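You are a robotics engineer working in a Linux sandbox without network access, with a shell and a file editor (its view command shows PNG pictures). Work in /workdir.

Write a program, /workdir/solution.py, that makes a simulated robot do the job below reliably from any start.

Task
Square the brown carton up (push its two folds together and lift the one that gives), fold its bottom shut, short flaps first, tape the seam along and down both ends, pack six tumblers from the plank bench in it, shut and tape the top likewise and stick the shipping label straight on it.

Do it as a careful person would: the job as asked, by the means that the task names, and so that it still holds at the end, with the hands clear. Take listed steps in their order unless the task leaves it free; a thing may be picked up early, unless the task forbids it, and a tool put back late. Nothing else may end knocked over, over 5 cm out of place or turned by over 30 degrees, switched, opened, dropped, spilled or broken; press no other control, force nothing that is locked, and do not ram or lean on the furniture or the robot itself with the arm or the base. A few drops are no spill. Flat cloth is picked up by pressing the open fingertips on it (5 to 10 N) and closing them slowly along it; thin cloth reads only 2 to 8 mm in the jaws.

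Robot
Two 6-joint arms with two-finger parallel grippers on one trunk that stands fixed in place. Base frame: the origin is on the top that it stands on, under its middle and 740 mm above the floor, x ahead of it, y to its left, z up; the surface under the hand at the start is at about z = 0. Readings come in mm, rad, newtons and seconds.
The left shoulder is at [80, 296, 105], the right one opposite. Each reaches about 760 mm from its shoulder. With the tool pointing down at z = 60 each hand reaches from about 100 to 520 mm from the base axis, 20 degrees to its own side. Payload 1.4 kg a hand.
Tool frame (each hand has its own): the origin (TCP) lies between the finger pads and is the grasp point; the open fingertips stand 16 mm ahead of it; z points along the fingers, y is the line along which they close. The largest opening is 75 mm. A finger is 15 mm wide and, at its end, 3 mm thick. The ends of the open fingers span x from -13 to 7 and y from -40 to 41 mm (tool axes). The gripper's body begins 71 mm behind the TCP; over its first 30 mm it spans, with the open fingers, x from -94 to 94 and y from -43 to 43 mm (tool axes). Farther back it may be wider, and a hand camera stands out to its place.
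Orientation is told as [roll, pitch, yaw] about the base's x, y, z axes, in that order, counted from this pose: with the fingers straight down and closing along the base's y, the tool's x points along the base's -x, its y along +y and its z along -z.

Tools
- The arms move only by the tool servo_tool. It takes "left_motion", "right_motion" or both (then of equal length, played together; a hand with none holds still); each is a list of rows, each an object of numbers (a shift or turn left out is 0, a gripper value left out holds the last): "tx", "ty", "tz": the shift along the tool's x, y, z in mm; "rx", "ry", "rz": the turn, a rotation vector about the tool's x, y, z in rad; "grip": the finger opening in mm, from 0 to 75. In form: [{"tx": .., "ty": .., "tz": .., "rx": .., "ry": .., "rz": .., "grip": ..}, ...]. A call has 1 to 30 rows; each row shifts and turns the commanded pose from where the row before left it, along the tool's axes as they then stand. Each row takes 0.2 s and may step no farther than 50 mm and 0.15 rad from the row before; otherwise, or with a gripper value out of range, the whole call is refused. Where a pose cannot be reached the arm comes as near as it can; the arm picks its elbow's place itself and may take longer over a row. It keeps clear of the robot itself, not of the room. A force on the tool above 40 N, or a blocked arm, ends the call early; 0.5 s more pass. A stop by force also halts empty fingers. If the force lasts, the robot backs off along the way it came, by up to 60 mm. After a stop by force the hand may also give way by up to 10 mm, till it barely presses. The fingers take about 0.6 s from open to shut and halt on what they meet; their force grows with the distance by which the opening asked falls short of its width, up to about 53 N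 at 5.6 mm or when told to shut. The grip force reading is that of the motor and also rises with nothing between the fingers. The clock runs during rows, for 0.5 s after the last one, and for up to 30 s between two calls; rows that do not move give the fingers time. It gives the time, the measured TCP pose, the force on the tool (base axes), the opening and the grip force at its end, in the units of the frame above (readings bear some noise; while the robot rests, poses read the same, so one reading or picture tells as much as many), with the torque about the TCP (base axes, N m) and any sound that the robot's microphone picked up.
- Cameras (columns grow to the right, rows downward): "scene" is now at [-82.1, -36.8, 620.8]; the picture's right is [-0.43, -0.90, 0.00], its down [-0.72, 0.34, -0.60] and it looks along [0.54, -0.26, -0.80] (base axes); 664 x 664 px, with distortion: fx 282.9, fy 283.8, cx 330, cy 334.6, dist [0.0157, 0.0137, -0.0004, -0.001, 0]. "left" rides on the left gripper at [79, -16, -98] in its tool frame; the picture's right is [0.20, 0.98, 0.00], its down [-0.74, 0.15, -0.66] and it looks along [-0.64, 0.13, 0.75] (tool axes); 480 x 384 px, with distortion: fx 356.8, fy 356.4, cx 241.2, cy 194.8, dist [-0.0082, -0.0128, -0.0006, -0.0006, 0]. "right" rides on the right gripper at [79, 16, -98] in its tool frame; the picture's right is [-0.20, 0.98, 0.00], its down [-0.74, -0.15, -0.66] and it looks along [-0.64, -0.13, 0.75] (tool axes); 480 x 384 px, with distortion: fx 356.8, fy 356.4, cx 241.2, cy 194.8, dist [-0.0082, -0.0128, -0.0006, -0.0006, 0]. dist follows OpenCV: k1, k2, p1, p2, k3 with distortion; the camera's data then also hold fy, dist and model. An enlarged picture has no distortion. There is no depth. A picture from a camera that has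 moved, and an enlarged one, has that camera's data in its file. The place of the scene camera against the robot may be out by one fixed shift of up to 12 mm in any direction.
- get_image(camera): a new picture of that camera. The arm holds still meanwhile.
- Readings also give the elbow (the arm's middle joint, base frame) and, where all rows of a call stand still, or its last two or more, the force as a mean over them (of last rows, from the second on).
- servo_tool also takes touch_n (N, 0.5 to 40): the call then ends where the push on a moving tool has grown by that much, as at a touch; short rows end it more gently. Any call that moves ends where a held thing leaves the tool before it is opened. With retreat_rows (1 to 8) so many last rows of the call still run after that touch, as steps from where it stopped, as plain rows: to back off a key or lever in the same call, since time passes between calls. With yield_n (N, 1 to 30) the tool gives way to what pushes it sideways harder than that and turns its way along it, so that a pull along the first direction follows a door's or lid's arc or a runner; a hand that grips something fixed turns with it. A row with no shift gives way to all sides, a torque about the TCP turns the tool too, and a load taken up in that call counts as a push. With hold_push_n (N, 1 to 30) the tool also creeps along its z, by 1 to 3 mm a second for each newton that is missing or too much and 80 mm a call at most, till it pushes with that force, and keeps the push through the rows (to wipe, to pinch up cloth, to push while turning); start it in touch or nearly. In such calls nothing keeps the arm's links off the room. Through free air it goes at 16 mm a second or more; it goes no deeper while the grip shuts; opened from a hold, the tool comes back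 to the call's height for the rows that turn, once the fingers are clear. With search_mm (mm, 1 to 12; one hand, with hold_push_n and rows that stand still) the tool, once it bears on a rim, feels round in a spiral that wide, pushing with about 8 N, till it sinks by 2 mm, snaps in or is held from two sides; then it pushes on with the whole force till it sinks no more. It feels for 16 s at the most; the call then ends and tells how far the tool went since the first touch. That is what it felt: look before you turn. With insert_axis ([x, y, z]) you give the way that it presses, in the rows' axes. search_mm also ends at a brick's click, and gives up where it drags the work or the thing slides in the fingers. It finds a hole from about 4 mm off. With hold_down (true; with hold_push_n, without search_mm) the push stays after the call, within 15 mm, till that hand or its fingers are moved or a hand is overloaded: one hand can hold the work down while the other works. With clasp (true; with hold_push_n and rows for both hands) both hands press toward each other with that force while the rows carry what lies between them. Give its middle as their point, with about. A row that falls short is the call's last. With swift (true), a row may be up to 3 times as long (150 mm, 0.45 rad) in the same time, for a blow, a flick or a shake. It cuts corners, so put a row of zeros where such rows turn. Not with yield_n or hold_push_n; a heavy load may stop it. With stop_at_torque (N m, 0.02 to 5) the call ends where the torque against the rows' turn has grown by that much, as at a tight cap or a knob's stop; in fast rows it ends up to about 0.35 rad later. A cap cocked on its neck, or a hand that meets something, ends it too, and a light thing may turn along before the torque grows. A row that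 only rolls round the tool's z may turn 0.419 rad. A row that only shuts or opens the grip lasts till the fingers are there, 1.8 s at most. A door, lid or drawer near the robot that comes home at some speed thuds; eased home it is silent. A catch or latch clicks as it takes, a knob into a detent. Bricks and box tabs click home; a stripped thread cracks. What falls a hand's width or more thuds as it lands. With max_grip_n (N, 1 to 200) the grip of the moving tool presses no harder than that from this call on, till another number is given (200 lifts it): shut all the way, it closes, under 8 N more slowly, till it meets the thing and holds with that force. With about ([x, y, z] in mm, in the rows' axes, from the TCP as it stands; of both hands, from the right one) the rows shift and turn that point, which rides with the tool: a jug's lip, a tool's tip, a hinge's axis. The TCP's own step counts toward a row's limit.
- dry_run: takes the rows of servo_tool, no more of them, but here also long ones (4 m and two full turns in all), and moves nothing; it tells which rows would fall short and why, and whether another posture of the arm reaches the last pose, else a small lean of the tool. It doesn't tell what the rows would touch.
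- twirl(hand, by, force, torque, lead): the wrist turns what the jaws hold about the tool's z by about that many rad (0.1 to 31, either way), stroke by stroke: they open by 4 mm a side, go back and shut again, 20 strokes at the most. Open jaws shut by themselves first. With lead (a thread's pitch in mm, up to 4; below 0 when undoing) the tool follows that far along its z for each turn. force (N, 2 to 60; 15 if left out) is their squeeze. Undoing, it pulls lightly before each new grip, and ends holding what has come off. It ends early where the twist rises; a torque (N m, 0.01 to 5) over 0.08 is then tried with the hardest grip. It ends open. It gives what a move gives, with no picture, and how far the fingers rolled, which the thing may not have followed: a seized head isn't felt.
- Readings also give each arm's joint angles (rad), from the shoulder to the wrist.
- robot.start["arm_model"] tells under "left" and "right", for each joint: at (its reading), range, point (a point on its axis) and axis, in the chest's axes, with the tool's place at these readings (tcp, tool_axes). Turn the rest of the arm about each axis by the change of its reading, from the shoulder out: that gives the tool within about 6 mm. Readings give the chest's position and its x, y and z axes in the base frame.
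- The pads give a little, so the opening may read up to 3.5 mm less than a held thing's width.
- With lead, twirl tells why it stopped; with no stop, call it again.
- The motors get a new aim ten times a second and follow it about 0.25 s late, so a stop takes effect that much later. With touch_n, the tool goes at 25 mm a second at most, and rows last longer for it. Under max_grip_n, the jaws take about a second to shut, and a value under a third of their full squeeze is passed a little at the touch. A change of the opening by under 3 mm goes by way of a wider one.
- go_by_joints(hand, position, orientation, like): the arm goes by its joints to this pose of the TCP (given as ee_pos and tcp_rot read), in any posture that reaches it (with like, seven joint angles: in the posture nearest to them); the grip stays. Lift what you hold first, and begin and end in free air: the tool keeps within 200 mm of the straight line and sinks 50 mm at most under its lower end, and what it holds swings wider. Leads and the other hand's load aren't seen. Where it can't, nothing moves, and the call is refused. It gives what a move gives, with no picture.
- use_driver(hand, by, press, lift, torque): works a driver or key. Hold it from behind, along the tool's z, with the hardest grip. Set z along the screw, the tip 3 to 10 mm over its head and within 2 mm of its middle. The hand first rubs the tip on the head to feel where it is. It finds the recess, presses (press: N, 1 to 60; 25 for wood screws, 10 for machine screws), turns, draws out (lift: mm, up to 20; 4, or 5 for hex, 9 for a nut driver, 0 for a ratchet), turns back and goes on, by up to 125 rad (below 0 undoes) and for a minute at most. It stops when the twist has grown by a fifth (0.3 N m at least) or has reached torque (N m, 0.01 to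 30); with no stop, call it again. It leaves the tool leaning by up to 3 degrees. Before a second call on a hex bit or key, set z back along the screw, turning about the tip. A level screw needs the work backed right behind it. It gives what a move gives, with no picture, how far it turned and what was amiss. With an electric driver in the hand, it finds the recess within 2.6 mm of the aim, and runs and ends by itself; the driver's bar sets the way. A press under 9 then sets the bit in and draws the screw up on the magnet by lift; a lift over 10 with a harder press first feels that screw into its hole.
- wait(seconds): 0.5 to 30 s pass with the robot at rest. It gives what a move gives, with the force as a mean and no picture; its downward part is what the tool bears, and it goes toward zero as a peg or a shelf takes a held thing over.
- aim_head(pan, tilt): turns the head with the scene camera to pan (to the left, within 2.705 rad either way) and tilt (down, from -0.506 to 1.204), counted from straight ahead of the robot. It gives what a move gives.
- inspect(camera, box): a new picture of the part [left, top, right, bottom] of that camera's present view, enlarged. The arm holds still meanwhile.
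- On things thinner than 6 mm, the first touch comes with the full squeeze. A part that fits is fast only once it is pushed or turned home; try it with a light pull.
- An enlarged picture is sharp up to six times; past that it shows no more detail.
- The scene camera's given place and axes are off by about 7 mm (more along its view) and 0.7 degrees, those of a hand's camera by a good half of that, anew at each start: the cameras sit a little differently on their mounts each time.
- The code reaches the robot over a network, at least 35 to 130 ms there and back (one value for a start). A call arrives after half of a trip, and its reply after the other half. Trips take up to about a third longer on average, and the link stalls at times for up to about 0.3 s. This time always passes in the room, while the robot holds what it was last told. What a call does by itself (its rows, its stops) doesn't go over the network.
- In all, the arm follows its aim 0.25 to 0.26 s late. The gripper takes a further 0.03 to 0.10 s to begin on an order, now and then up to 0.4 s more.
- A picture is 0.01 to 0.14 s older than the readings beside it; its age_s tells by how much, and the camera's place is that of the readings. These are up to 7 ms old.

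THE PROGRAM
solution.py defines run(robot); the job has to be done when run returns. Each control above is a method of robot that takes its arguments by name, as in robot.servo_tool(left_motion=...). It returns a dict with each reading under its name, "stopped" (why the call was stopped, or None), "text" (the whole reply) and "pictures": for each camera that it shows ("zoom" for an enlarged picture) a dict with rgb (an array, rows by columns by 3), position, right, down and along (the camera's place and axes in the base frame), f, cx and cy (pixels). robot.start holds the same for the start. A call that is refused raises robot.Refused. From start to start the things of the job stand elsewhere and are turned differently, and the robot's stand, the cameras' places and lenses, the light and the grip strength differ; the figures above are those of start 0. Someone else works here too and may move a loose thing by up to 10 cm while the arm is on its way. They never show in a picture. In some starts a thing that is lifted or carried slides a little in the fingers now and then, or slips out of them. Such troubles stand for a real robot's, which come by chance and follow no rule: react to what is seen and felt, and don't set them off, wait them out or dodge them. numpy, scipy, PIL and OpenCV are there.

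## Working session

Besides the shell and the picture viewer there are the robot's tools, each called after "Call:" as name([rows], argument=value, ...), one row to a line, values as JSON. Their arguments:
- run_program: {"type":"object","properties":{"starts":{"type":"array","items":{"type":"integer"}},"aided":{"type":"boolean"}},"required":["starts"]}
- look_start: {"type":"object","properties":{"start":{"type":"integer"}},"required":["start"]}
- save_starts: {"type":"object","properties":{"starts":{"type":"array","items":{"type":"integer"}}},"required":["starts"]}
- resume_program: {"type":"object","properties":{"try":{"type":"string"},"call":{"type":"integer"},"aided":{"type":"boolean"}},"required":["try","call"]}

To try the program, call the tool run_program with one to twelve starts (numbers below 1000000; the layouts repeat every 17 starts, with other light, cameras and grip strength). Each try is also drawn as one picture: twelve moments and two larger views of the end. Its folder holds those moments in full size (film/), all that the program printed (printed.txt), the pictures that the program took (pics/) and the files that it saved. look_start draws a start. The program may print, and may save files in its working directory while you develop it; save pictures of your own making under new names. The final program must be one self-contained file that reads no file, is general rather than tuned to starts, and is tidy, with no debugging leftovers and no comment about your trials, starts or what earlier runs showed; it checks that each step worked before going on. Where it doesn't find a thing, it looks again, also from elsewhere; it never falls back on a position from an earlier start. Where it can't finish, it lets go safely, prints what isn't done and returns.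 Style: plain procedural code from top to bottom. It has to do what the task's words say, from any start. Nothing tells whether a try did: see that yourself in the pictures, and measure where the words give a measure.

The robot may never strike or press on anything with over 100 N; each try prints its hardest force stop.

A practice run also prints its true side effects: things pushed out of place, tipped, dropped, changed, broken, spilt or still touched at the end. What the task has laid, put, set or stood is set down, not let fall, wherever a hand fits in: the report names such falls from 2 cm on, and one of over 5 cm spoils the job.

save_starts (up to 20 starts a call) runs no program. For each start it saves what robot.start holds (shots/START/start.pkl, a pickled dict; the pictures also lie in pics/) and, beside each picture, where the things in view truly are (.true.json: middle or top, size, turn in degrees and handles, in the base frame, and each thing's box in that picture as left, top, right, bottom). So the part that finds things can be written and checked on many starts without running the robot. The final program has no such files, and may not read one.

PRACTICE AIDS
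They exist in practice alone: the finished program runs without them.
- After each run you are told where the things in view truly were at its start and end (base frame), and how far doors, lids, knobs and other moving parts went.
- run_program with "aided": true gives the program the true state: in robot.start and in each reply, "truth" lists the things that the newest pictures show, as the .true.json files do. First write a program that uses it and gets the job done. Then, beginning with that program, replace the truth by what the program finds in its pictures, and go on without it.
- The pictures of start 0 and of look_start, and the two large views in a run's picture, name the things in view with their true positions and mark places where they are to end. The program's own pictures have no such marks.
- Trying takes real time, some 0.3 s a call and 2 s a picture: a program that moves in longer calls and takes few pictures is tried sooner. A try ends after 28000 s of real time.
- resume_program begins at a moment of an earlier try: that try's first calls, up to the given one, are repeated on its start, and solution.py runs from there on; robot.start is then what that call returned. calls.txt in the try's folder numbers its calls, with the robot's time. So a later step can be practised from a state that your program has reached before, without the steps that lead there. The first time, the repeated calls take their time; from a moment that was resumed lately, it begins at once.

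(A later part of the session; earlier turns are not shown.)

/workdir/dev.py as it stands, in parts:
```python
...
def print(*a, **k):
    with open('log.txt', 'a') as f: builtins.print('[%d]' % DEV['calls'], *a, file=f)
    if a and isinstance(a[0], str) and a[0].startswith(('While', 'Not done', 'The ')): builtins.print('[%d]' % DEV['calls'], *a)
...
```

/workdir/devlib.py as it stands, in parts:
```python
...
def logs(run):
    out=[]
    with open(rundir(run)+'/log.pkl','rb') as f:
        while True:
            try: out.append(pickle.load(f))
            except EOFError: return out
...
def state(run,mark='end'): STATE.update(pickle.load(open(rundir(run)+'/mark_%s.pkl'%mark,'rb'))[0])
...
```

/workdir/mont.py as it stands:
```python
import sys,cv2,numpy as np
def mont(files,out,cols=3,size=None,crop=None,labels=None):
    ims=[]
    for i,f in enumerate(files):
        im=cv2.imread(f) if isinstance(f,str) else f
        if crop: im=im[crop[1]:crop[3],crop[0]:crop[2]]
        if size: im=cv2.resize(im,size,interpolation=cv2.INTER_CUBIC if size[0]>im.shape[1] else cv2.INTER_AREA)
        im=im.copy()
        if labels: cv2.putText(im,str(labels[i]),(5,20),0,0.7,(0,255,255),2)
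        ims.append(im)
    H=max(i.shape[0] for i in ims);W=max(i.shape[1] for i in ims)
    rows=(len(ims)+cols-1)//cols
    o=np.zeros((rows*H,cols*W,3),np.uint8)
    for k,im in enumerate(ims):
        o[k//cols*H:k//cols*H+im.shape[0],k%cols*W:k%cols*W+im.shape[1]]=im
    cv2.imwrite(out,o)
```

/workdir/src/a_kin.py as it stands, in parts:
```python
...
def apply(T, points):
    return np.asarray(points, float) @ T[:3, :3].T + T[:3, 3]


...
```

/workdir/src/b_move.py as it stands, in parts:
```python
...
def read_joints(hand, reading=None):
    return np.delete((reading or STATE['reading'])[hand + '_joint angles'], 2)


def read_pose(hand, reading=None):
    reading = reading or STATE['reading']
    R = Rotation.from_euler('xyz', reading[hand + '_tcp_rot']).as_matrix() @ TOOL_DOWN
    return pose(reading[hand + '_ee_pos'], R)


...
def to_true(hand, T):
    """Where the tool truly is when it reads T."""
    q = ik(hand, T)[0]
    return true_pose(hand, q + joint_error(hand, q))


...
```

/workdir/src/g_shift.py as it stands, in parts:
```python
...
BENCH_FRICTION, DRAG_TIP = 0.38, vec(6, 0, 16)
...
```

Call:
run_program(starts=[7,12,4,1], aided=true)

```text
start 7: the program ran to its end; ended at 1271 s after 645 calls; force stops 0; side effects: none; picture: runs/092_start7/film.png
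truly, at the start (base frame, mm): brown carton middle [365.0, -514.0, 2.0], turned -52.0 degrees; tumbler middle [494.0, -409.0, 29.0], turned -95.0 degrees; brown carton inside top [334.0, -538.0, 74.0], turned -52.0 degrees; tumbler middle [310.0, -160.0, 29.0], turned -45.0 degrees; tumbler middle [367.0, -217.0, 29.0], turned -45.0 degrees; tumbler middle [310.0, -274.0, 29.0], turned -45.0 degrees; tumbler middle [424.0, -274.0, 29.0], turned -45.0 degrees; tumbler middle [252.0, -217.0, 29.0], turned -45.0 degrees; shipping label middle [540.0, -337.0, 75.0], turned -45.0 degrees; brown carton left bottom flap middle [285.0, -538.0, 8.0], turned to 0.0 degrees (shut 90.0, open 0.0); brown carton front bottom flap middle [301.0, -564.0, 2.0], turned to 0.0 degrees (shut 90.0, open 0.0); brown carton back bottom flap middle [387.0, -674.0, 11.0], turned to 0.0 degrees (shut 90.0, open 0.0); brown carton left wall middle [346.0, -490.0, 8.0], turned to 2.0 degrees (shut 90.0, open 0.0); brown carton right bottom flap middle [409.0, -695.0, 4.0], turned to -0.0 degrees (shut 90.0, open 0.0); brown carton back wall middle [451.0, -624.0, 11.0], turned to 178.0 degrees (shut 90.0, open 0.0); brown carton left top flap middle [407.0, -442.0, 8.0], turned to 0.0 degrees (shut 90.0, open 0.0)
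truly, at the end (base frame, mm): brown carton middle [178.0, 32.0, 47.0], turned 10.0 degrees; tumbler middle [198.0, -75.0, 33.0], turned 40.0 degrees; tumbler middle [185.0, -1.0, 33.0], turned -22.0 degrees; shipping label middle [186.0, -13.0, 95.0], turned 98.0 degrees; brown carton back top flap middle [202.0, -74.0, 93.0], turned to 90.0 degrees (shut 90.0, open 0.0)
truly, parts that move: brown carton left bottom flap turns from 90 (shut) to 0 (open) degrees: 0 at the start, 0 to 152.4 on the way, 89.7 at the end; brown carton front bottom flap turns from 90 (shut) to 0 (open) degrees: 0 at the start, 0 to 90.4 on the way, 90 at the end; brown carton back bottom flap turns from 90 (shut) to 0 (open) degrees: 0 at the start, -0.2 to 90.3 on the way, 90 at the end; brown carton left wall turns from 90 (shut) to 0 (open) degrees: 2 at the start, 2 to 135 on the way, 87.4 at the end; brown carton right bottom flap turns from 90 (shut) to 0 (open) degrees: -0 at the start, -0 to 152.6 on the way, 89.7 at the end; brown carton back wall turns from 90 (shut) to 0 (open) degrees: 178 at the start, 45 to 178 on the way, 92.6 at the end; brown carton left top flap turns from 90 (shut) to 0 (open) degrees: 0 at the start, 0 to 113.1 on the way, 89.9 at the end; brown carton front top flap turns from 90 (shut) to 0 (open) degrees: 0 at the start, 0 to 90.3 on the way, 90.2 at the end
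[100] While making room: a tumbler is not where it was
calls 645 clock 1271 real 1533

start 12: the program ran to its end; ended at 1224 s after 611 calls; force stops 0; side effects: none; picture: runs/092_start12/film.png
truly, at the start (base frame, mm): brown carton middle [316.0, -478.0, 2.0], turned -26.0 degrees; tumbler middle [398.0, -177.0, 29.0], turned -14.0 degrees; brown carton inside top [299.0, -513.0, 74.0], turned -26.0 degrees; tumbler middle [376.0, -321.0, 29.0], turned -38.0 degrees; tumbler middle [297.0, -277.0, 29.0], turned -58.0 degrees; tumbler middle [450.0, -280.0, 29.0], turned -43.0 degrees; tumbler middle [309.0, -126.0, 29.0], turned -40.0 degrees; tumbler middle [236.0, -200.0, 29.0], turned -49.0 degrees; shipping label middle [552.0, -396.0, 75.0], turned -18.0 degrees; brown carton left bottom flap middle [256.0, -535.0, 8.0], turned to 0.0 degrees (shut 90.0, open 0.0); brown carton front bottom flap middle [281.0, -551.0, 2.0], turned to 0.0 degrees (shut 90.0, open 0.0); brown carton left wall middle [289.0, -465.0, 8.0], turned to 2.0 degrees (shut 90.0, open 0.0); brown carton back bottom flap middle [407.0, -611.0, 11.0], turned to 0.0 degrees (shut 90.0, open 0.0); brown carton left top flap middle [323.0, -395.0, 8.0], turned to 0.0 degrees (shut 90.0, open 0.0); brown carton back wall middle [443.0, -538.0, 11.0], turned to 178.0 degrees (shut 90.0, open 0.0); brown carton front top flap middle [351.0, -404.0, 2.0], turned to 0.0 degrees (shut 90.0, open 0.0)
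truly, at the end (base frame, mm): brown carton middle [180.0, 32.0, 47.0], turned 9.0 degrees; tumbler middle [186.0, -3.0, 33.0], turned 53.0 degrees; shipping label middle [182.0, -10.0, 96.0], turned 99.0 degrees; brown carton back top flap middle [201.0, -74.0, 94.0], turned to 89.3 degrees (shut 90.0, open 0.0)
truly, parts that move: brown carton left bottom flap turns from 90 (shut) to 0 (open) degrees: 0 at the start, 0 to 153 on the way, 89.7 at the end; brown carton front bottom flap turns from 90 (shut) to 0 (open) degrees: 0 at the start, 0 to 90.4 on the way, 90 at the end; brown carton left wall turns from 90 (shut) to 0 (open) degrees: 2 at the start, 2 to 135 on the way, 88.5 at the end; brown carton back bottom flap turns from 90 (shut) to 0 (open) degrees: 0 at the start, -3.1 to 90.4 on the way, 90 at the end; brown carton left top flap turns from 90 (shut) to 0 (open) degrees: 0 at the start, 0 to 113 on the way, 89.7 at the end; brown carton back wall turns from 90 (shut) to 0 (open) degrees: 178 at the start, 45 to 178 on the way, 91.5 at the end; brown carton front top flap turns from 90 (shut) to 0 (open) degrees: 0 at the start, 0 to 90.3 on the way, 90 at the end; brown carton back top flap turns from 90 (shut) to 0 (open) degrees: 0 at the start, 0 to 89.7 on the way, 89.3 at the end
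calls 611 clock 1224 real 1455

start 4: the program ran to its end; ended at 1224 s after 627 calls; force stops 1, the hardest at 40 N; side effects: none; picture: runs/092_start4/film.png
truly, at the start (base frame, mm): tumbler middle [239.0, -89.0, 29.0], turned -45.0 degrees; tumbler middle [400.0, -301.0, 29.0], turned 38.0 degrees; tumbler middle [239.0, -204.0, 29.0], turned -45.0 degrees; tumbler middle [354.0, -204.0, 29.0], turned -45.0 degrees; tumbler middle [296.0, -146.0, 29.0], turned -45.0 degrees; tumbler middle [182.0, -146.0, 29.0], turned -45.0 degrees; shipping label middle [469.0, -267.0, 75.0], turned -45.0 degrees; label feeder middle [492.0, -243.0, 38.0], turned -45.0 degrees; brown carton left top flap middle [376.0, -387.0, 8.0], turned to 0.0 degrees (shut 90.0, open 0.0); brown carton front top flap middle [400.0, -406.0, 2.0], turned to 0.0 degrees (shut 90.0, open 0.0); brown carton left wall middle [322.0, -442.0, 8.0], turned to 2.0 degrees (shut 90.0, open 0.0); brown carton back top flap middle [499.0, -505.0, 11.0], turned to 0.0 degrees (shut 90.0, open 0.0); brown carton left bottom flap middle [267.0, -497.0, 8.0], turned to 0.0 degrees (shut 90.0, open 0.0); brown carton front bottom flap middle [285.0, -521.0, 2.0], turned to 0.0 degrees (shut 90.0, open 0.0); brown carton back wall middle [442.0, -562.0, 11.0], turned to 178.0 degrees (shut 90.0, open 0.0); brown carton back bottom flap middle [384.0, -620.0, 11.0], turned to 0.0 degrees (shut 90.0, open 0.0)
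truly, at the end (base frame, mm): brown carton middle [179.0, 36.0, 47.0], turned 11.0 degrees; tumbler middle [187.0, 6.0, 33.0], turned 47.0 degrees; shipping label middle [192.0, -11.0, 95.0], turned 101.0 degrees; brown carton back top flap middle [205.0, -69.0, 93.0], turned to 89.9 degrees (shut 90.0, open 0.0)
truly, parts that move: brown carton left top flap turns from 90 (shut) to 0 (open) degrees: 0 at the start, 0 to 112.7 on the way, 89.9 at the end; brown carton front top flap turns from 90 (shut) to 0 (open) degrees: 0 at the start, 0 to 90.3 on the way, 90.2 at the end; brown carton left wall turns from 90 (shut) to 0 (open) degrees: 2 at the start, 2 to 135 on the way, 87.6 at the end; brown carton back top flap turns from 90 (shut) to 0 (open) degrees: 0 at the start, 0 to 90.3 on the way, 89.9 at the end; brown carton left bottom flap turns from 90 (shut) to 0 (open) degrees: 0 at the start, 0 to 152.9 on the way, 89.7 at the end; brown carton front bottom flap turns from 90 (shut) to 0 (open) degrees: 0 at the start, -1.4 to 90.4 on the way, 90 at the end; brown carton back wall turns from 90 (shut) to 0 (open) degrees: 178 at the start, 45 to 178 on the way, 92.4 at the end; brown carton back bottom flap turns from 90 (shut) to 0 (open) degrees: 0 at the start, -1.5 to 90.3 on the way, 90 at the end
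[234] While taping the bottom: a move ended early: stopped in row 8 (right hand): the force on the tool passed its limit at 40 N (the readings are from after the stop); the commanded pose is now the measured one
calls 627 clock 1224 real 1470

start 1: the program ran to its end; ended at 1140 s after 615 calls; force stops 0; side effects: none; picture: runs/092_start1/film.png
truly, at the start (base frame, mm): tumbler middle [195.0, 112.0, 29.0], turned -94.0 degrees; brown carton inside top [70.0, -47.0, 74.0], turned -88.0 degrees; tumbler middle [309.0, 158.0, 29.0], turned -108.0 degrees; tumbler middle [353.0, -70.0, 29.0], turned 85.0 degrees; tumbler middle [124.0, 98.0, 29.0], turned -89.0 degrees; tumbler middle [308.0, 283.0, 29.0], turned -96.0 degrees; tumbler middle [228.0, 220.0, 29.0], turned -58.0 degrees; shipping label middle [432.0, 66.0, 75.0], turned -114.0 degrees; red tape gun middle [258.0, -422.0, 29.0], turned 5.0 degrees; carton leaflet middle [606.0, -262.0, 133.0], turned -86.0 degrees; brown carton back top flap middle [196.0, -183.0, 11.0], turned to 0.0 degrees (shut 90.0, open 0.0); label feeder middle [462.0, 52.0, 38.0], turned -114.0 degrees; brown carton back wall middle [115.0, -186.0, 11.0], turned to 178.0 degrees (shut 90.0, open 0.0); brown carton front top flap middle [191.0, -43.0, 2.0], turned to 0.0 degrees (shut 90.0, open 0.0); brown carton left top flap middle [186.0, -13.0, 8.0], turned to 0.0 degrees (shut 90.0, open 0.0); brown carton back bottom flap middle [33.0, -189.0, 11.0], turned to 0.0 degrees (shut 90.0, open 0.0)
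truly, at the end (base frame, mm): brown carton middle [168.0, 28.0, 47.0], turned 10.0 degrees; tumbler middle [178.0, -5.0, 33.0], turned -108.0 degrees; shipping label middle [195.0, -69.0, 96.0], turned -80.0 degrees; brown carton back top flap middle [193.0, -77.0, 94.0], turned to 88.8 degrees (shut 90.0, open 0.0)
truly, parts that move: brown carton back top flap turns from 90 (shut) to 0 (open) degrees: 0 at the start, 0 to 90.3 on the way, 88.8 at the end; brown carton back wall turns from 90 (shut) to 0 (open) degrees: 178 at the start, 45 to 178 on the way, 92.7 at the end; brown carton front top flap turns from 90 (shut) to 0 (open) degrees: 0 at the start, 0 to 90.3 on the way, 90.1 at the end; brown carton left top flap turns from 90 (shut) to 0 (open) degrees: 0 at the start, 0 to 112.6 on the way, 89.7 at the end; brown carton back bottom flap turns from 90 (shut) to 0 (open) degrees: 0 at the start, -0.2 to 90.3 on the way, 90 at the end; brown carton left wall turns from 90 (shut) to 0 (open) degrees: 2 at the start, 2 to 135 on the way, 87.3 at the end; brown carton left bottom flap turns from 90 (shut) to 0 (open) degrees: 0 at the start, 0 to 152.2 on the way, 89.7 at the end; brown carton front bottom flap turns from 90 (shut) to 0 (open) degrees: 0 at the start, 0 to 90.4 on the way, 90 at the end
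[349] While packing the tumblers: a tumbler is not where it was
calls 615 clock 1140 real 1395
```

```bash
cd /workdir && awk -F'[][]' '$2>=215 && $2<=262' runs/092_start4/log.txt | cut -c1-200 | grep -v "^\[[0-9]*\]       " | head -40; for s in 7 12 4 1; do echo "## $s"; grep -E "drag gun|gun from home|slid|\] label|tape shows|The " runs/092_start$s/log.txt | cut -c1-150; done; ls runs/092_start4/film | tail -3; python3 -c "
from PIL import Image
print(Image.open('/workdir/runs/092_start4/film.png').size)"
```

```text
[215] confirm 0.92 0.9 1
[216]    fold (45, 4) [ -2.  44. 202.] [ -0. -41. 202.]
[217]    fold (90, 7) [  1.  21. 165.] [ -3. -20. 160.]
[219]    fold (np.float64(15.0),) [ -0.  58. 212.] [  0. -57. 214.]
[222]    carton [189. -37.] 11.4 [ 0.92  0.55  0.94 -2.5 ]
[222] flap 2 53 0.93
[222] flap 3 56 0.99
[222] flaps [90, 90, 53, 56]
[222] MARK fold_bottom_long_flaps clock 440.4 real 527 cpu 91
[224] gun [ 556.73 -752.71] 45.7 0.64 [ 607. -676.] []
[224] gun goal [ 376.73 -542.71] 45.695620585463494
[224] drag gun edge_drag [-26.   5.  26.] [-85.  99.   0.] [ 469. -653.] 44.0
[227]    slid -10.0 [-2.  2. -1.]
[231] gun [ 484.3  -660.15] 47.3 0.94 [ 532. -582.] []
[231] gun goal [ 364.3  -570.15] 47.29704526703692
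[231] drag gun tip_drag [ 6. -6. 26.] [-120.   90.    0.] [ 364. -570.] 47.0
[234]    STOP ['stopped in row 8 (right hand): the force on the tool passed its limit at 40 N (the readings are from after the stop); the commanded pose is now the me']
[234] While taping the bottom: a move ended early: stopped in row 8 (right hand): the force on the tool passed its limit at 40 N (the readings are from after the stop); the commanded pose is now the m
[234]  ['tape_bottom', 'tape_shut', 'take_gun', 'draw_gun_near', 'drag_gun', 'slide_gun', 'move', 'play']
[234] MARK trouble1 clock 473.4 real 562 cpu 98
[243]    carton [190. -37.] 11.4 [ 0.89  0.94 -2.5 ]
[247] gun [ 475.01 -654.38] 47.5 0.91 [ 523. -576.] []
[247] gun goal [ 385.01 -534.38] 47.490433080469145
[247] drag gun tip_drag [ 0. -0. 26.] [-90. 120.   0.] [ 385. -534.] 47.0
[250]    slid -4.0 [ 0. -1.  2.]
[254] gun [ 416.83 -551.47] 55.7 0.98 [ 453. -467.] []
[254] gun goal [ 416.83 -551.47] 55.66773404809482
[256] confirm gun 1.0 [4.2 1.5 0. ] 0.5
[261] palm 25
## 7
[233] drag gun edge_drag [-26.  -0.  26.] [-102.   81.    0.] [ 530. -742.] 47.0
[236]    slid -9.0 [-1. -1. -1.]
[240] drag gun tip_drag [-24.  -6.  26.] [-130.   93.    0.] [ 405. -655.] 44.0
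[243]    slid -6.0 [-10.   2.  -3.]
[247] drag gun tip_drag [12. -6. 26.] [-90.  60.   0.] [ 328. -606.] 48.0
[250]    slid -1.0 [-8. -1.  1.]
[309] tape shows [np.float64(1.0), np.float64(1.0)]
[571] tape shows [np.float64(1.0), np.float64(1.0)]
[573] gun from home 379.4492496986922 1.3273893172539415
[573] drag gun tip_drag [  0. -18.  26.] [131. -92.   0.] [ 444. -691.] 42.0
[576]    slid -4.0 [ 4. -4. -2.]
[580] gun from home 209.16447857704574 1.0818705859112652
[580] drag gun edge_drag [-26. -20.  26.] [106. -75.   0.] [ 567. -776.] 47.0
[583]    slid -5.0 [-2. -5. -2.]
[587] gun from home 89.75504063253588 23.074705113476675
[587] drag gun edge_drag [-26.  10.  26.] [ 69. -41.   0.] [ 621. -814.] 48.0
[590]    slid -7.0 [-3. -3. -2.]
[594] gun from home 10.430161172548504 8.507880204679994
[594] gun from home 10.430161172548504 8.507880204679994
[596] label plan 14 [190.93 -39.07] 10 right -50.0 1
[645] label [-2.23 26.45] 178.38117686071635 [100.24  76.  ]
## 12
[209] drag gun edge_drag [-26.  -5.  26.] [-103.   80.    0.] [ 515. -711.] 33.0
[212]    slid -10.0 [-2.  2. -1.]
[216] drag gun tip_drag [-12. -12.  26.] [-133.   89.    0.] [ 378. -618.] 25.0
[219]    slid -10.0 [-5. -1.  1.]
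[279] tape shows [np.float64(1.0), np.float64(1.0)]
[539] tape shows [np.float64(1.0), np.float64(1.0)]
[541] gun from home 272.7646410275948 5.305362130342696
[541] drag gun tip_drag [  0. -24.  26.] [107. -74.   0.] [ 502. -703.] 26.0
[544]    slid -8.0 [-3.  5. -3.]
[548] gun from home 137.8381138085592 3.6356048030044787
[548] drag gun edge_drag [-26. -20.  26.] [ 99. -71.   0.] [ 609. -782.] 34.0
[551]    slid -10.0 [-5. -1. -3.]
[556] gun from home 36.080206624687754 23.501998412248067
[556] drag gun edge_drag [-26.  15.  26.] [ 24. -13.   0.] [ 640. -798.] 48.0
[559]    slid -10.0 [-4.  1. -4.]
[563] gun from home 25.99629953412894 17.198330606434965
[563] gun from home 25.99629953412894 17.198330606434965
[565] label plan 14 [193.4  -37.24] 10 right -50.0 1
[611] label [-7.01 29.95] 179.7297756549178 [99.43 75.86]
## 4
[224] drag gun edge_drag [-26.   5.  26.] [-85.  99.   0.] [ 469. -653.] 44.0
[227]    slid -10.0 [-2.  2. -1.]
[231] drag gun tip_drag [ 6. -6. 26.] [-120.   90.    0.] [ 364. -570.] 47.0
[234]  ['tape_bottom', 'tape_shut', 'take_gun', 'draw_gun_near', 'drag_gun', 'slide_gun', 'move', 'play']
[247] drag gun tip_drag [ 0. -0. 26.] [-90. 120.   0.] [ 385. -534.] 47.0
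[250]    slid -4.0 [ 0. -1.  2.]
[308] tape shows [np.float64(1.0), np.float64(1.0)]
[561] tape shows [np.float64(1.0), np.float64(1.0)]
[563] gun from home 264.9060657263737 10.39800156537993
[563] drag gun tip_drag [  6. -12.  26.] [  91. -132.    0.] [ 497. -670.] 46.0
[566]    slid -3.0 [ 3. -0. -2.]
[570] gun from home 97.65870114884896 0.8846991836313511
[570] drag gun tip_drag [-18.  -6.  26.] [ 47. -68.   0.] [ 544. -742.] 45.0
[573]    slid -8.0 [ 3. -0. -1.]
[577] gun from home 8.813059290129958 1.991774904079469
[577] gun from home 8.813059290129958 1.991774904079469
[579] label plan 14 [193.56 -32.12] 10 right -50.0 1
[627] label [-0.73 23.41] 179.9688701306883 [99.87 75.81]
## 1
[275] tape shows [np.float64(1.0), np.float64(1.0)]
[567] tape shows [np.float64(1.0), np.float64(1.0)]
[569] gun from home 9.636352593774104 0.5876481797534443
[569] gun from home 9.636352593774104 0.5876481797534443
[571] label plan 14 [190.11 -40.96] 11 left -25.0 1
[615] label [  6.46 -29.35] -1.2078773934702036 [100.42  76.  ]
09_991s.png
10_1126s.png
11_1224s.png
(1280, 1000)
```

View /workdir/runs/092_start7/film.png

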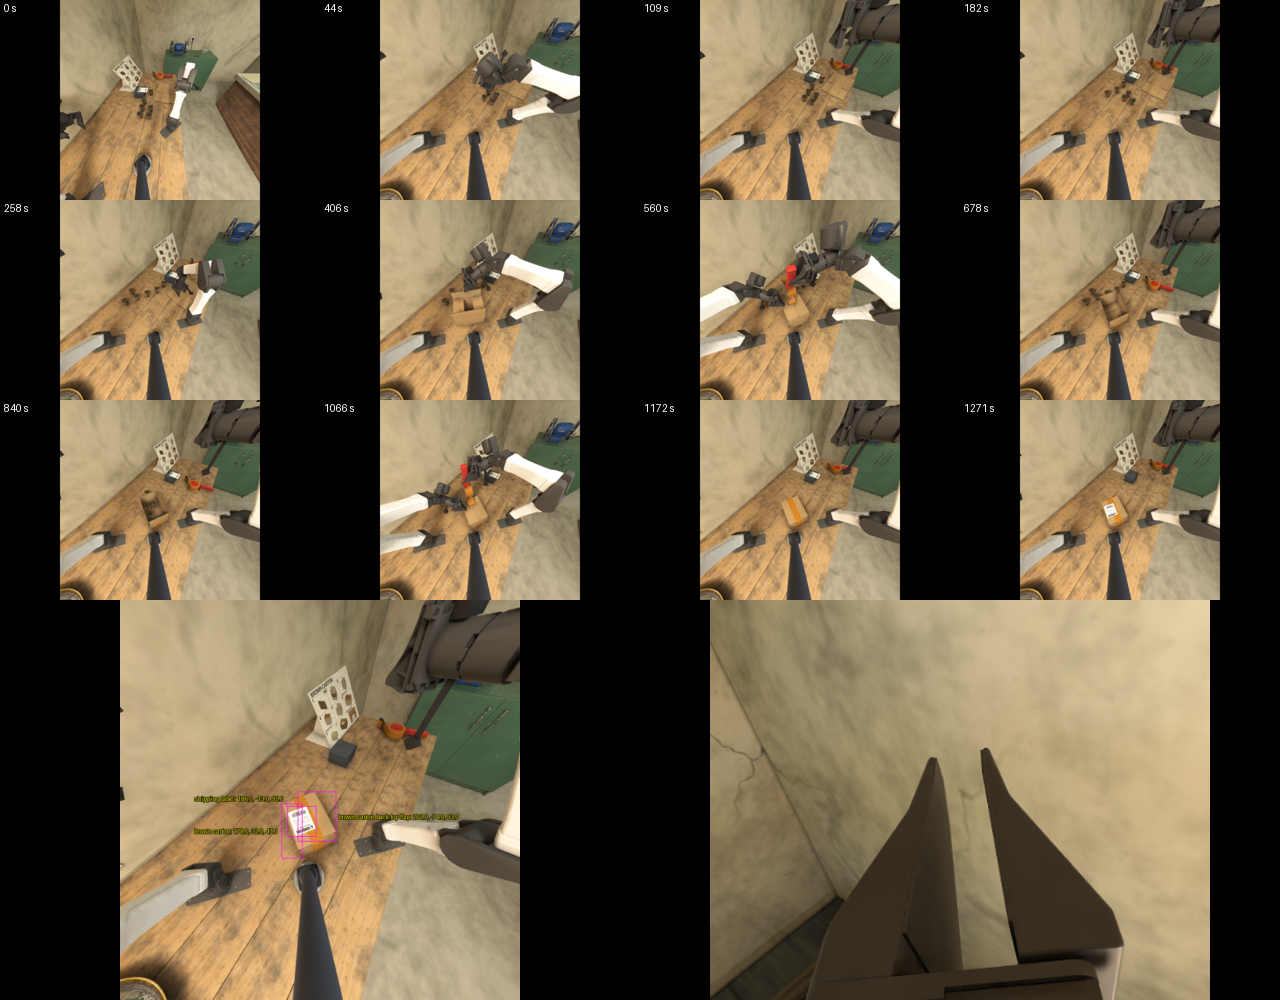

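```bash
cd /workdir && cat > t.py <<'E'
from devlib import *
run='092_start4'; state(run)
for n,cmd,r in logs(run):
    if 232<=n<=235 or 248<=n<=250:
        T=to_true('right',read_pose('right',r))
        print(n,apply(T,DRAG_TIP).round(),np.arccos(-T[2,2]).round(2),'cmd',apply(to_true('right',cmd['right']),DRAG_TIP).round(),'F',np.round(r['right_force']),read_joints('right',r).round(2))
        if n==234: print(r['text'][:700])
E
python3 t.py
```

```text
232 [ 554. -554.  110.] 0.55 cmd [ 553. -559.  105.] F [ 8. -5.  5.] [-0.5   0.86  0.6   1.07  1.54  0.07]
233 [ 544. -553.   51.] 0.47 cmd [ 544. -554.   39.] F [ 5. -2.  5.] [-0.51  0.84  0.84  0.92  1.54  0.07]
234 [ 517. -530.   48.] 0.33 cmd [ 427. -466.   43.] F [ 4. -2.  2.] [-0.5   0.86  0.8   1.09  1.52  0.07]
clock: 473.4
left_ee_pos: [270.0, 272.9, 467.7]
left_tcp_rot: [-0.031, -1.356, -0.093]
left_force: [-0.5, -0.9, -0.8]
left_torque: [0.02, -0.01, -0.02]
left_finger_gap: 0.1
left_grip_force: 0.0
left_joint angles: [0.136, -0.541, 0.0, 1.201, 1.126, 1.581, 0.009]
left_elbow: [-51.9, 313.1, 333.3]
right_ee_pos: [521.8, -539.8, 76.9]
right_tcp_rot: [0.08, -0.386, -0.579]
right_force: [4.1, -2.4, 1.6]
right_torque: [-0.05, 0.0, 0.02]
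right_finger_gap: 0.0
right_grip_force: 0.1
right_joint angles: [-0.501, 0.86, 0.0, 0.798, 1.094, 1.52, 0.073]
right_elbow: [254.4, -407.4, 275.4]
right joints allow a turn about the tool's z of: [1.92, -2.094]
chest position: [0.0, -0.1, 104.7]
chest axes: [[1.0, 0.
248 [ 542. -544.  107.] 0.5 cmd [ 541. -545.  105.] F [-11.   6.  -6.] [-0.5   0.84  0.64  1.1   1.54  0.07]
249 [ 535. -543.   51.] 0.43 cmd [ 532. -540.   40.] F [-5.  4.  2.] [-0.5   0.83  0.86  0.96  1.54  0.07]
250 [ 450. -425.   52.] 0.3 cmd [ 444. -422.   42.] F [ 0. -1.  2.] [-0.34  0.4   1.52  0.86  1.53  0.07]
```

Call:
run_program(starts=[27,31,22,23], aided=true)

```text
start 27: the program ran to its end; ended at 193 s after 125 calls; force stops 0; side effects: none; picture: runs/093_start27/film.png
truly, at the start (base frame, mm): tumbler middle [333.0, 63.0, 29.0], turned -112.0 degrees; brown carton inside top [109.0, -148.0, 74.0], turned -82.0 degrees; tumbler middle [193.0, 18.0, 29.0], turned -90.0 degrees; tumbler middle [302.0, -44.0, 29.0], turned -83.0 degrees; tumbler middle [275.0, 144.0, 29.0], turned -120.0 degrees; tumbler middle [163.0, 197.0, 29.0], turned -97.0 degrees; tumbler middle [152.0, 91.0, 29.0], turned -106.0 degrees; shipping label middle [297.0, -167.0, 75.0], turned -84.0 degrees; label feeder middle [330.0, -163.0, 38.0], turned -84.0 degrees; brown carton back top flap middle [248.0, -269.0, 11.0], turned to 0.0 degrees (shut 90.0, open 0.0); carton leaflet middle [616.0, -335.0, 133.0], turned -90.0 degrees; brown carton back wall middle [168.0, -280.0, 11.0], turned to 178.0 degrees (shut 90.0, open 0.0); brown carton front top flap middle [228.0, -130.0, 2.0], turned to 0.0 degrees (shut 90.0, open 0.0); red tape gun middle [219.0, -500.0, 29.0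], turned -8.0 degrees; brown carton left top flap middle [220.0, -101.0, 8.0], turned to 0.0 degrees (shut 90.0, open 0.0); brown carton back bottom flap middle [87.0, -292.0, 11.0], turned to 0.0 degrees (shut 90.0, open 0.0)
truly, at the end (base frame, mm): brown carton middle [147.0, -142.0, 2.0], turned -82.0 degrees; tumbler middle [376.0, 139.0, 29.0], turned -98.0 degrees; brown carton inside top [108.0, -148.0, 74.0], turned -82.0 degrees; tumbler middle [237.0, -68.0, 30.0], turned -68.0 degrees; tumbler middle [193.0, 18.0, 29.0], turned -90.0 degrees; tumbler middle [275.0, 144.0, 29.0], turned -120.0 degrees; tumbler middle [163.0, 197.0, 29.0], turned -97.0 degrees; tumbler middle [152.0, 91.0, 29.0], turned -106.0 degrees; shipping label middle [297.0, -167.0, 75.0], turned -84.0 degrees
truly, parts that move: brown carton back top flap turns from 90 (shut) to 0 (open) degrees: 0 at the start, 0 to 0 on the way, 0 at the end; brown carton back wall turns from 90 (shut) to 0 (open) degrees: 178 at the start, 178 to 178 on the way, 178 at the end; brown carton front top flap turns from 90 (shut) to 0 (open) degrees: 0 at the start, -0.1 to 0 on the way, -0.1 at the end; brown carton left top flap turns from 90 (shut) to 0 (open) degrees: 0 at the start, 0 to 0.5 on the way, 0.5 at the end; brown carton back bottom flap turns from 90 (shut) to 0 (open) degrees: 0 at the start, 0 to 0 on the way, 0 at the end; brown carton left wall turns from 90 (shut) to 0 (open) degrees: 2 at the start, 2 to 2 on the way, 2 at the end; brown carton left bottom flap turns from 90 (shut) to 0 (open) degrees: 0 at the start, 0 to 0 on the way, 0 at the end; brown carton front bottom flap turns from 90 (shut) to 0 (open) degrees: 0 at the start, 0 to 0 on the way, 0 at the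 end
[77] While making room: a tumbler is not where it was
[99] While making room: a move ended early: stopped in row 2 (left hand): the held thing left the tool; the commanded pose is now the measured one
[123] While making room: no hand can stand a fallen tumbler up
halted
calls 125 clock 170 real 337

start 31: the program ran to its end; ended at 1111 s after 558 calls; force stops 0; side effects: carton back top is still touched; carton front top is still touched; tape gun is still touched; picture: runs/093_start31/film.png
truly, at the start (base frame, mm): brown carton middle [343.0, -463.0, 2.0], turned -45.0 degrees; tumbler middle [296.0, -146.0, 29.0], turned -45.0 degrees; tumbler middle [239.0, -89.0, 29.0], turned -45.0 degrees; tumbler middle [354.0, -204.0, 29.0], turned -45.0 degrees; tumbler middle [296.0, -261.0, 29.0], turned -45.0 degrees; tumbler middle [239.0, -204.0, 29.0], turned -45.0 degrees; tumbler middle [182.0, -146.0, 29.0], turned -45.0 degrees; shipping label middle [469.0, -267.0, 75.0], turned -45.0 degrees; label feeder middle [492.0, -243.0, 38.0], turned -45.0 degrees; brown carton left top flap middle [376.0, -387.0, 8.0], turned to 0.0 degrees (shut 90.0, open 0.0); brown carton front top flap middle [400.0, -406.0, 2.0], turned to 0.0 degrees (shut 90.0, open 0.0); brown carton left wall middle [322.0, -442.0, 8.0], turned to 2.0 degrees (shut 90.0, open 0.0); brown carton back top flap middle [499.0, -505.0, 11.0], turned to 0.0 degrees (shut 90.0, open 0.0); brown carton left bottom flap middle [267.0, -497.0, 8.0], turned to 0.0 degrees (shut 90.0, open 0.0); brown carton front bottom flap middle [285.0, -521.0, 2.0], turned to 0.0 degrees (shut 90.0, open 0.0); brown carton back bottom flap middle [384.0, -620.0, 11.0],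 turned to 0.0 degrees (shut 90.0, open 0.0)
truly, at the end (base frame, mm): brown carton middle [163.0, 32.0, 47.0], turned 9.0 degrees; tumbler middle [172.0, -4.0, 33.0], turned 52.0 degrees; shipping label middle [469.0, -267.0, 75.0], turned -45.0 degrees; brown carton front top flap middle [169.0, -4.0, 93.0], turned to 90.1 degrees (shut 90.0, open 0.0); brown carton back top flap middle [187.0, -74.0, 93.0], turned to 90.2 degrees (shut 90.0, open 0.0); brown carton left top flap middle [112.0, -48.0, 89.0], turned to 89.9 degrees (shut 90.0, open 0.0); brown carton right top flap middle [243.0, -30.0, 89.0], turned to 89.9 degrees (shut 90.0, open 0.0); red tape gun middle [316.0, -9.0, 213.0], turned -16.0 degrees; brown carton back wall middle [193.0, -109.0, 47.0], turned to 92.8 degrees (shut 90.0, open 0.0); brown carton left wall middle [77.0, -55.0, 47.0], turned to 87.2 degrees (shut 90.0, open 0.0); brown carton front bottom flap middle [169.0, -4.0, 2.0], turned to 90.0 degrees (shut 90.0, open 0.0); brown carton back bottom flap middle [187.0, -74.0, 2.0], turned to 90.0 degrees (shut 90.0, open 0.0); brown carton right bottom flap middle [243.0, -30.0, 5.0], turned to 89.7 degrees (shut 90.0, open 0.0); brown carton right wall middle [278.0, -22.0, 47.0], turned to 87.2 degrees (shut 90.0, open 0.0); label feeder middle [492.0, -243.0, 38.0], turned -45.0 degrees
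truly, parts that move: brown carton left top flap turns from 90 (shut) to 0 (open) degrees: 0 at the start, 0 to 113.6 on the way, 89.9 at the end; brown carton front top flap turns from 90 (shut) to 0 (open) degrees: 0 at the start, -0.1 to 90.3 on the way, 90.1 at the end; brown carton left wall turns from 90 (shut) to 0 (open) degrees: 2 at the start, 2 to 134.4 on the way, 87.2 at the end; brown carton back top flap turns from 90 (shut) to 0 (open) degrees: 0 at the start, -0.1 to 90.3 on the way, 90.2 at the end; brown carton left bottom flap turns from 90 (shut) to 0 (open) degrees: 0 at the start, 0 to 152.7 on the way, 89.7 at the end; brown carton front bottom flap turns from 90 (shut) to 0 (open) degrees: 0 at the start, 0 to 90.4 on the way, 90 at the end; brown carton back bottom flap turns from 90 (shut) to 0 (open) degrees: 0 at the start, -1.5 to 90.3 on the way, 90 at the end; brown carton back wall turns from 90 (shut) to 0 (open) degrees: 178 at the start, 45.6 to 178 on the way, 92.8 at the end
[159] While squaring the carton up: the flat carton cannot be brought between the arms
[556] While taping the top: the roller is caught
halted
calls 558 clock 1110 real 1395

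start 22: the program ran to its end; ended at 1266 s after 646 calls; force stops 0; side effects: none; picture: runs/093_start22/film.png
truly, at the start (base frame, mm): brown carton middle [343.0, -463.0, 2.0], turned -45.0 degrees; tumbler middle [296.0, -261.0, 29.0], turned -45.0 degrees; tumbler middle [182.0, -146.0, 29.0], turned -45.0 degrees; tumbler middle [354.0, -204.0, 29.0], turned -45.0 degrees; tumbler middle [239.0, -89.0, 29.0], turned -45.0 degrees; tumbler middle [239.0, -204.0, 29.0], turned -45.0 degrees; tumbler middle [515.0, -372.0, 29.0], turned 117.0 degrees; shipping label middle [469.0, -267.0, 75.0], turned -45.0 degrees; label feeder middle [492.0, -243.0, 38.0], turned -45.0 degrees; brown carton left top flap middle [376.0, -387.0, 8.0], turned to 0.0 degrees (shut 90.0, open 0.0); brown carton front top flap middle [400.0, -406.0, 2.0], turned to 0.0 degrees (shut 90.0, open 0.0); brown carton left wall middle [322.0, -442.0, 8.0], turned to 2.0 degrees (shut 90.0, open 0.0); brown carton back top flap middle [499.0, -505.0, 11.0], turned to 0.0 degrees (shut 90.0, open 0.0); brown carton left bottom flap middle [267.0, -497.0, 8.0], turned to 0.0 degrees (shut 90.0, open 0.0); brown carton front bottom flap middle [285.0, -521.0, 2.0], turned to 0.0 degrees (shut 90.0, open 0.0); brown carton back bottom flap middle [384.0, -620.0, 11.0], turned to 0.0 degrees (shut 90.0, open 0.0)
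truly, at the end (base frame, mm): brown carton middle [175.0, 34.0, 47.0], turned 11.0 degrees; tumbler middle [197.0, -72.0, 33.0], turned 17.0 degrees; tumbler middle [184.0, -1.0, 33.0], turned 32.0 degrees; shipping label middle [184.0, -7.0, 95.0], turned 99.0 degrees; brown carton back top flap middle [199.0, -71.0, 93.0], turned to 89.6 degrees (shut 90.0, open 0.0)
truly, parts that move: brown carton left top flap turns from 90 (shut) to 0 (open) degrees: 0 at the start, 0 to 112.5 on the way, 89.9 at the end; brown carton front top flap turns from 90 (shut) to 0 (open) degrees: 0 at the start, 0 to 90.3 on the way, 90.2 at the end; brown carton left wall turns from 90 (shut) to 0 (open) degrees: 2 at the start, 2 to 135 on the way, 88.1 at the end; brown carton back top flap turns from 90 (shut) to 0 (open) degrees: 0 at the start, 0 to 90.3 on the way, 89.6 at the end; brown carton left bottom flap turns from 90 (shut) to 0 (open) degrees: 0 at the start, 0 to 152.8 on the way, 89.7 at the end; brown carton front bottom flap turns from 90 (shut) to 0 (open) degrees: 0 at the start, 0 to 90.4 on the way, 90 at the end; brown carton back bottom flap turns from 90 (shut) to 0 (open) degrees: 0 at the start, -0.1 to 90.3 on the way, 90 at the end; brown carton back wall turns from 90 (shut) to 0 (open) degrees: 178 at the start, 45 to 178 on the way, 91.9 at the end
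[101] While making room: a tumbler is not where it was
[184] While squaring the carton up: the flat carton cannot be brought between the arms
calls 646 clock 1266 real 1555

start 23: the program ran to its end; ended at 735 s after 373 calls; force stops 0; side effects: none; picture: runs/093_start23/film.png
truly, at the start (base frame, mm): tumbler middle [261.0, -50.0, 29.0], turned -55.0 degrees; tumbler middle [19.0, -126.0, 29.0], turned -20.0 degrees; tumbler middle [266.0, -179.0, 29.0], turned -23.0 degrees; tumbler middle [318.0, 9.0, 29.0], turned -47.0 degrees; tumbler middle [354.0, -227.0, 29.0], turned 131.0 degrees; tumbler middle [183.0, -140.0, 29.0], turned -26.0 degrees; shipping label middle [364.0, -103.0, 75.0], turned -65.0 degrees; brown carton back top flap middle [403.0, -379.0, 11.0], turned to 0.0 degrees (shut 90.0, open 0.0); brown carton front top flap middle [273.0, -328.0, 2.0], turned to 0.0 degrees (shut 90.0, open 0.0); brown carton left top flap middle [244.0, -320.0, 8.0], turned to 0.0 degrees (shut 90.0, open 0.0); brown carton back wall middle [374.0, -454.0, 11.0], turned to 178.0 degrees (shut 90.0, open 0.0); label feeder middle [394.0, -89.0, 38.0], turned -65.0 degrees; brown carton left wall middle [215.0, -392.0, 8.0], turned to 2.0 degrees (shut 90.0, open 0.0); brown carton back bottom flap middle [344.0, -530.0, 11.0], turned to 0.0 degrees (shut 90.0, open 0.0); brown carton front bottom flap middle [214.0, -479.0, 2.0], turned to 0.0 degrees (shut 90.0, open 0.0); brown carton left bottom flap middle [187.0, -465.0, 8.0], turned to 0.0 degrees (shut 90.0, open 0.0)
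truly, at the end (base frame, mm): brown carton middle [189.0, 24.0, 117.0], turned -166.0 degrees; tumbler middle [446.0, 107.0, 29.0], turned 144.0 degrees; brown carton inside top [206.0, -45.0, 156.0], turned -166.0 degrees; tumbler middle [363.0, 161.0, 29.0], turned -102.0 degrees; tumbler middle [440.0, 202.0, 29.0], turned 9.0 degrees; tumbler middle [520.0, 22.0, 29.0], turned -46.0 degrees; tumbler middle [538.0, 103.0, 29.0], turned 6.0 degrees; tumbler middle [363.0, 259.0, 29.0], turned 109.0 degrees; shipping label middle [402.0, -146.0, 75.0], turned -66.0 degrees; brown carton back bottom flap middle [209.0, -82.0, 162.0], turned to 90.1 degrees (shut 90.0, open 0.0); brown carton back wall middle [218.0, -117.0, 117.0], turned to 92.7 degrees (shut 90.0, open 0.0); brown carton left bottom flap middle [267.0, -29.0, 158.0], turned to 90.2 degrees (shut 90.0, open 0.0); brown carton right bottom flap middle [139.0, -64.0, 158.0], turned to 90.5 degrees (shut 90.0, open 0.0); brown carton front bottom flap middle [198.0, -10.0, 162.0], turned to 90.3 degrees (shut 90.0, open 0.0); brown carton left wall middle [302.0, -22.0, 117.0], turned to 87.3 degrees (shut 90.0, open 0.0); brown carton right wall middle [105.0, -71.0, 117.0], turned to 87.3 degrees (shut 90.0, open 0.0)
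truly, parts that move: brown carton back top flap turns from 90 (shut) to 0 (open) degrees: 0 at the start, 0 to 0.2 on the way, 0.2 at the end; brown carton front top flap turns from 90 (shut) to 0 (open) degrees: 0 at the start, 0 to 1.9 on the way, 1.8 at the end; brown carton left top flap turns from 90 (shut) to 0 (open) degrees: 0 at the start, 0 to 0 on the way, 0 at the end; brown carton back wall turns from 90 (shut) to 0 (open) degrees: 178 at the start, 45 to 178 on the way, 92.7 at the end; brown carton left wall turns from 90 (shut) to 0 (open) degrees: 2 at the start, 2 to 135 on the way, 87.3 at the end; brown carton back bottom flap turns from 90 (shut) to 0 (open) degrees: 0 at the start, -1.5 to 90.4 on the way, 90.1 at the end; brown carton front bottom flap turns from 90 (shut) to 0 (open) degrees: 0 at the start, -1.5 to 90.4 on the way, 90.3 at the end; brown carton left bottom flap turns from 90 (shut) to 0 (open) degrees: 0 at the start, 0 to 152.8 on the way, 90.2 at the end
[116] While making room: a tumbler is not where it was
[139] While making room: a tumbler is not where it was
[162] While making room: a tumbler is not where it was
[364] While turning the carton upright: the right hand cannot reach its goal
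[371] While turning the carton upright: the right hand cannot reach its goal
halted
calls 373 clock 730 real 1028
```

```bash
cd /workdir
echo "## 27"; awk -F'[][]' '$2>=57' runs/093_start27/log.txt | grep -v -E "MARK|\] fallen" | cut -c1-220; echo "## 31";  awk -F'[][]' '$2>=120 && $2<=185' runs/093_start31/log.txt | grep -v -E "MARK" | cut -c1-160 | head -60
```

```text
## 27
[57] gun [ 132.8  -506.97] -7.5 0.64 [ 224. -501.] []
[63] tumblers [[304.0, -45.0], [334.0, 63.0], [276.0, 144.0], [153.0, 90.0], [164.0, 196.0], [194.0, 16.0]] []
[63] berth 14 [ 80. -10.]
[63] route 21.993 7
[63] relocate left 0 [380. 140.]
[66] take left [334.  63.] [0.1 1.5]
[73] relocate left 0 [460. 120.]
[76] take left [304. -45.] [1.  4.2]
[77] take left [304. -45.] [0.2 2.6]
[77] While making room: a tumbler is not where it was
[77]  ['make_room', 'clear_tumblers', '<genexpr>', 'relocate', 'take_tumbler', 'confirm_tumbler']
[79]        C=([148,-142,2.0],-82,0) Fb=0 Ft=0 I=([109,-148,74.0],-82,None) Kt=0 L=2 Lb=0 Lt=0
[91] tumblers [[304.0, -45.0], [164.0, 196.0], [153.0, 90.0], [276.0, 144.0], [194.0, 16.0], [378.0, 140.0]] []
[91] berth 14 [ 80. -10.]
[91] route 21.993 7
[91] relocate left 0 [460. 120.]
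[94] take left [304. -45.] [-0.1  5.3]
[95] take left [304. -45.] [0.4 4.6]
[99]    STOP ['stopped in row 2 (left hand): the held thing left the tool; the commanded pose is now the measured one']
[99] While making room: a move ended early: stopped in row 2 (left hand): the held thing left the tool; the commanded pose is now the measured one
[99]  ['make_room', 'clear_tumblers', '<genexpr>', 'relocate', 'put_tumbler', 'travel', 'play']
[101]        C=([147,-142,2.0],-82,0) Fb=0 Ft=0 I=([108,-148,74.0],-82,None) Kt=0 L=2 Lb=0 Lt=0
[123] tumblers [[506.0, -459.0], [164.0, 196.0], [276.0, 144.0], [153.0, 90.0], [194.0, 16.0], [378.0, 140.0]] ['tumbler 0']
[123] While making room: no hand can stand a fallen tumbler up
[123]  ['make_room', 'gather_tumblers', 'stand_up']
[125]        C=([147,-142,2.0],-82,0) I=([108,-148,74.0],-82,None)
## 31
[126] tumblers [[403.0, -140.0], [360.0, 160.0], [403.0, -39.0], [458.0, 119.0], [476.0, -95.0], [378.0, 61.0]] []
[126] route 21.913720228373396 17
[126] drag 530 45 margin 18
[128] confirm 0.98 0.98 1
[130]    drag -5.0 [ 5. -4. -7.]
[131]    drag -7.0 [ 6. -3. -7.]
[132]    drag -7.0 [ 4. -5. -7.]
[133]    drag -7.0 [ 4. -6. -6.]
[134]    drag -6.0 [ 1. -8. -6.]
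[135]    drag -6.0 [ 1. -7. -6.]
[138]    carton [206. -31.] -77.4 [0.95 0.95 0.  ]
[138]        C=([193,39,2.0],-78,0) I=([155,31,74.0],-78,None)
[138] route 21.997 3
[138] drag 17 13 margin 18
[140] confirm 0.97 0.97 0
[142]    drag -4.0 [ 2.  8. -5.]
[145]    carton [203. -21.] -80.3 [0.95 0.95 0.  ]
[145]        C=([194,50,2.0],-81,0) I=([155,44,74.0],-81,None)
[145] route 21.997 3
[145] drag 11 10 margin 18
[147] confirm 0.96 0.96 0
[149]    drag -4.0 [-5.  3. -5.]
[152]    carton [198. -21.] -82.0 [0.96 0.96 0.  ]
[152]        C=([191,50,2.0],-82,0) I=([151,45,74.0],-82,None)
[152] route 21.997 3
[152] drag 6 8 margin 18
[154] confirm 0.97 0.97 0
[156]    drag -3.0 [ 7. -2. -4.]
[159]    carton [200. -23.] -84.6 [0.95 0.95 0.  ]
[159]        C=([196,49,2.0],-85,0) I=([157,45,74.0],-85,None)
[159] While squaring the carton up: the flat carton cannot be brought between the arms
[159]  ['square_up', 'fetch_carton']
[161]        C=([196,49,2.0],-85,0) I=([157,45,74.0],-85,None)
[167] route 21.997 3
[167] drag 7 5 margin 18
[169] confirm 0.97 0.97 0
[171]    drag -4.0 [-3.  2. -4.]
[174]    carton [199. -23.] -84.8 [0.95 0.95 0.  ]
[174]        C=([196,49,2.0],-85,0) I=([156,46,74.0],-85,None)
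[174] route 21.997 3
[174] drag 7 5 margin 18
[176] confirm 0.96 0.96 0
[178]    drag -4.0 [-2.  3. -5.]
[181]    carton [198. -22.] -84.9 [0.95 0.95 0.  ]
[181]        C=([195,49,2.0],-85,0) I=([156,46,74.0],-85,None)
[181]    tight way left 4 [57, 6]
[183] confirm 0.96 0.96 0
```

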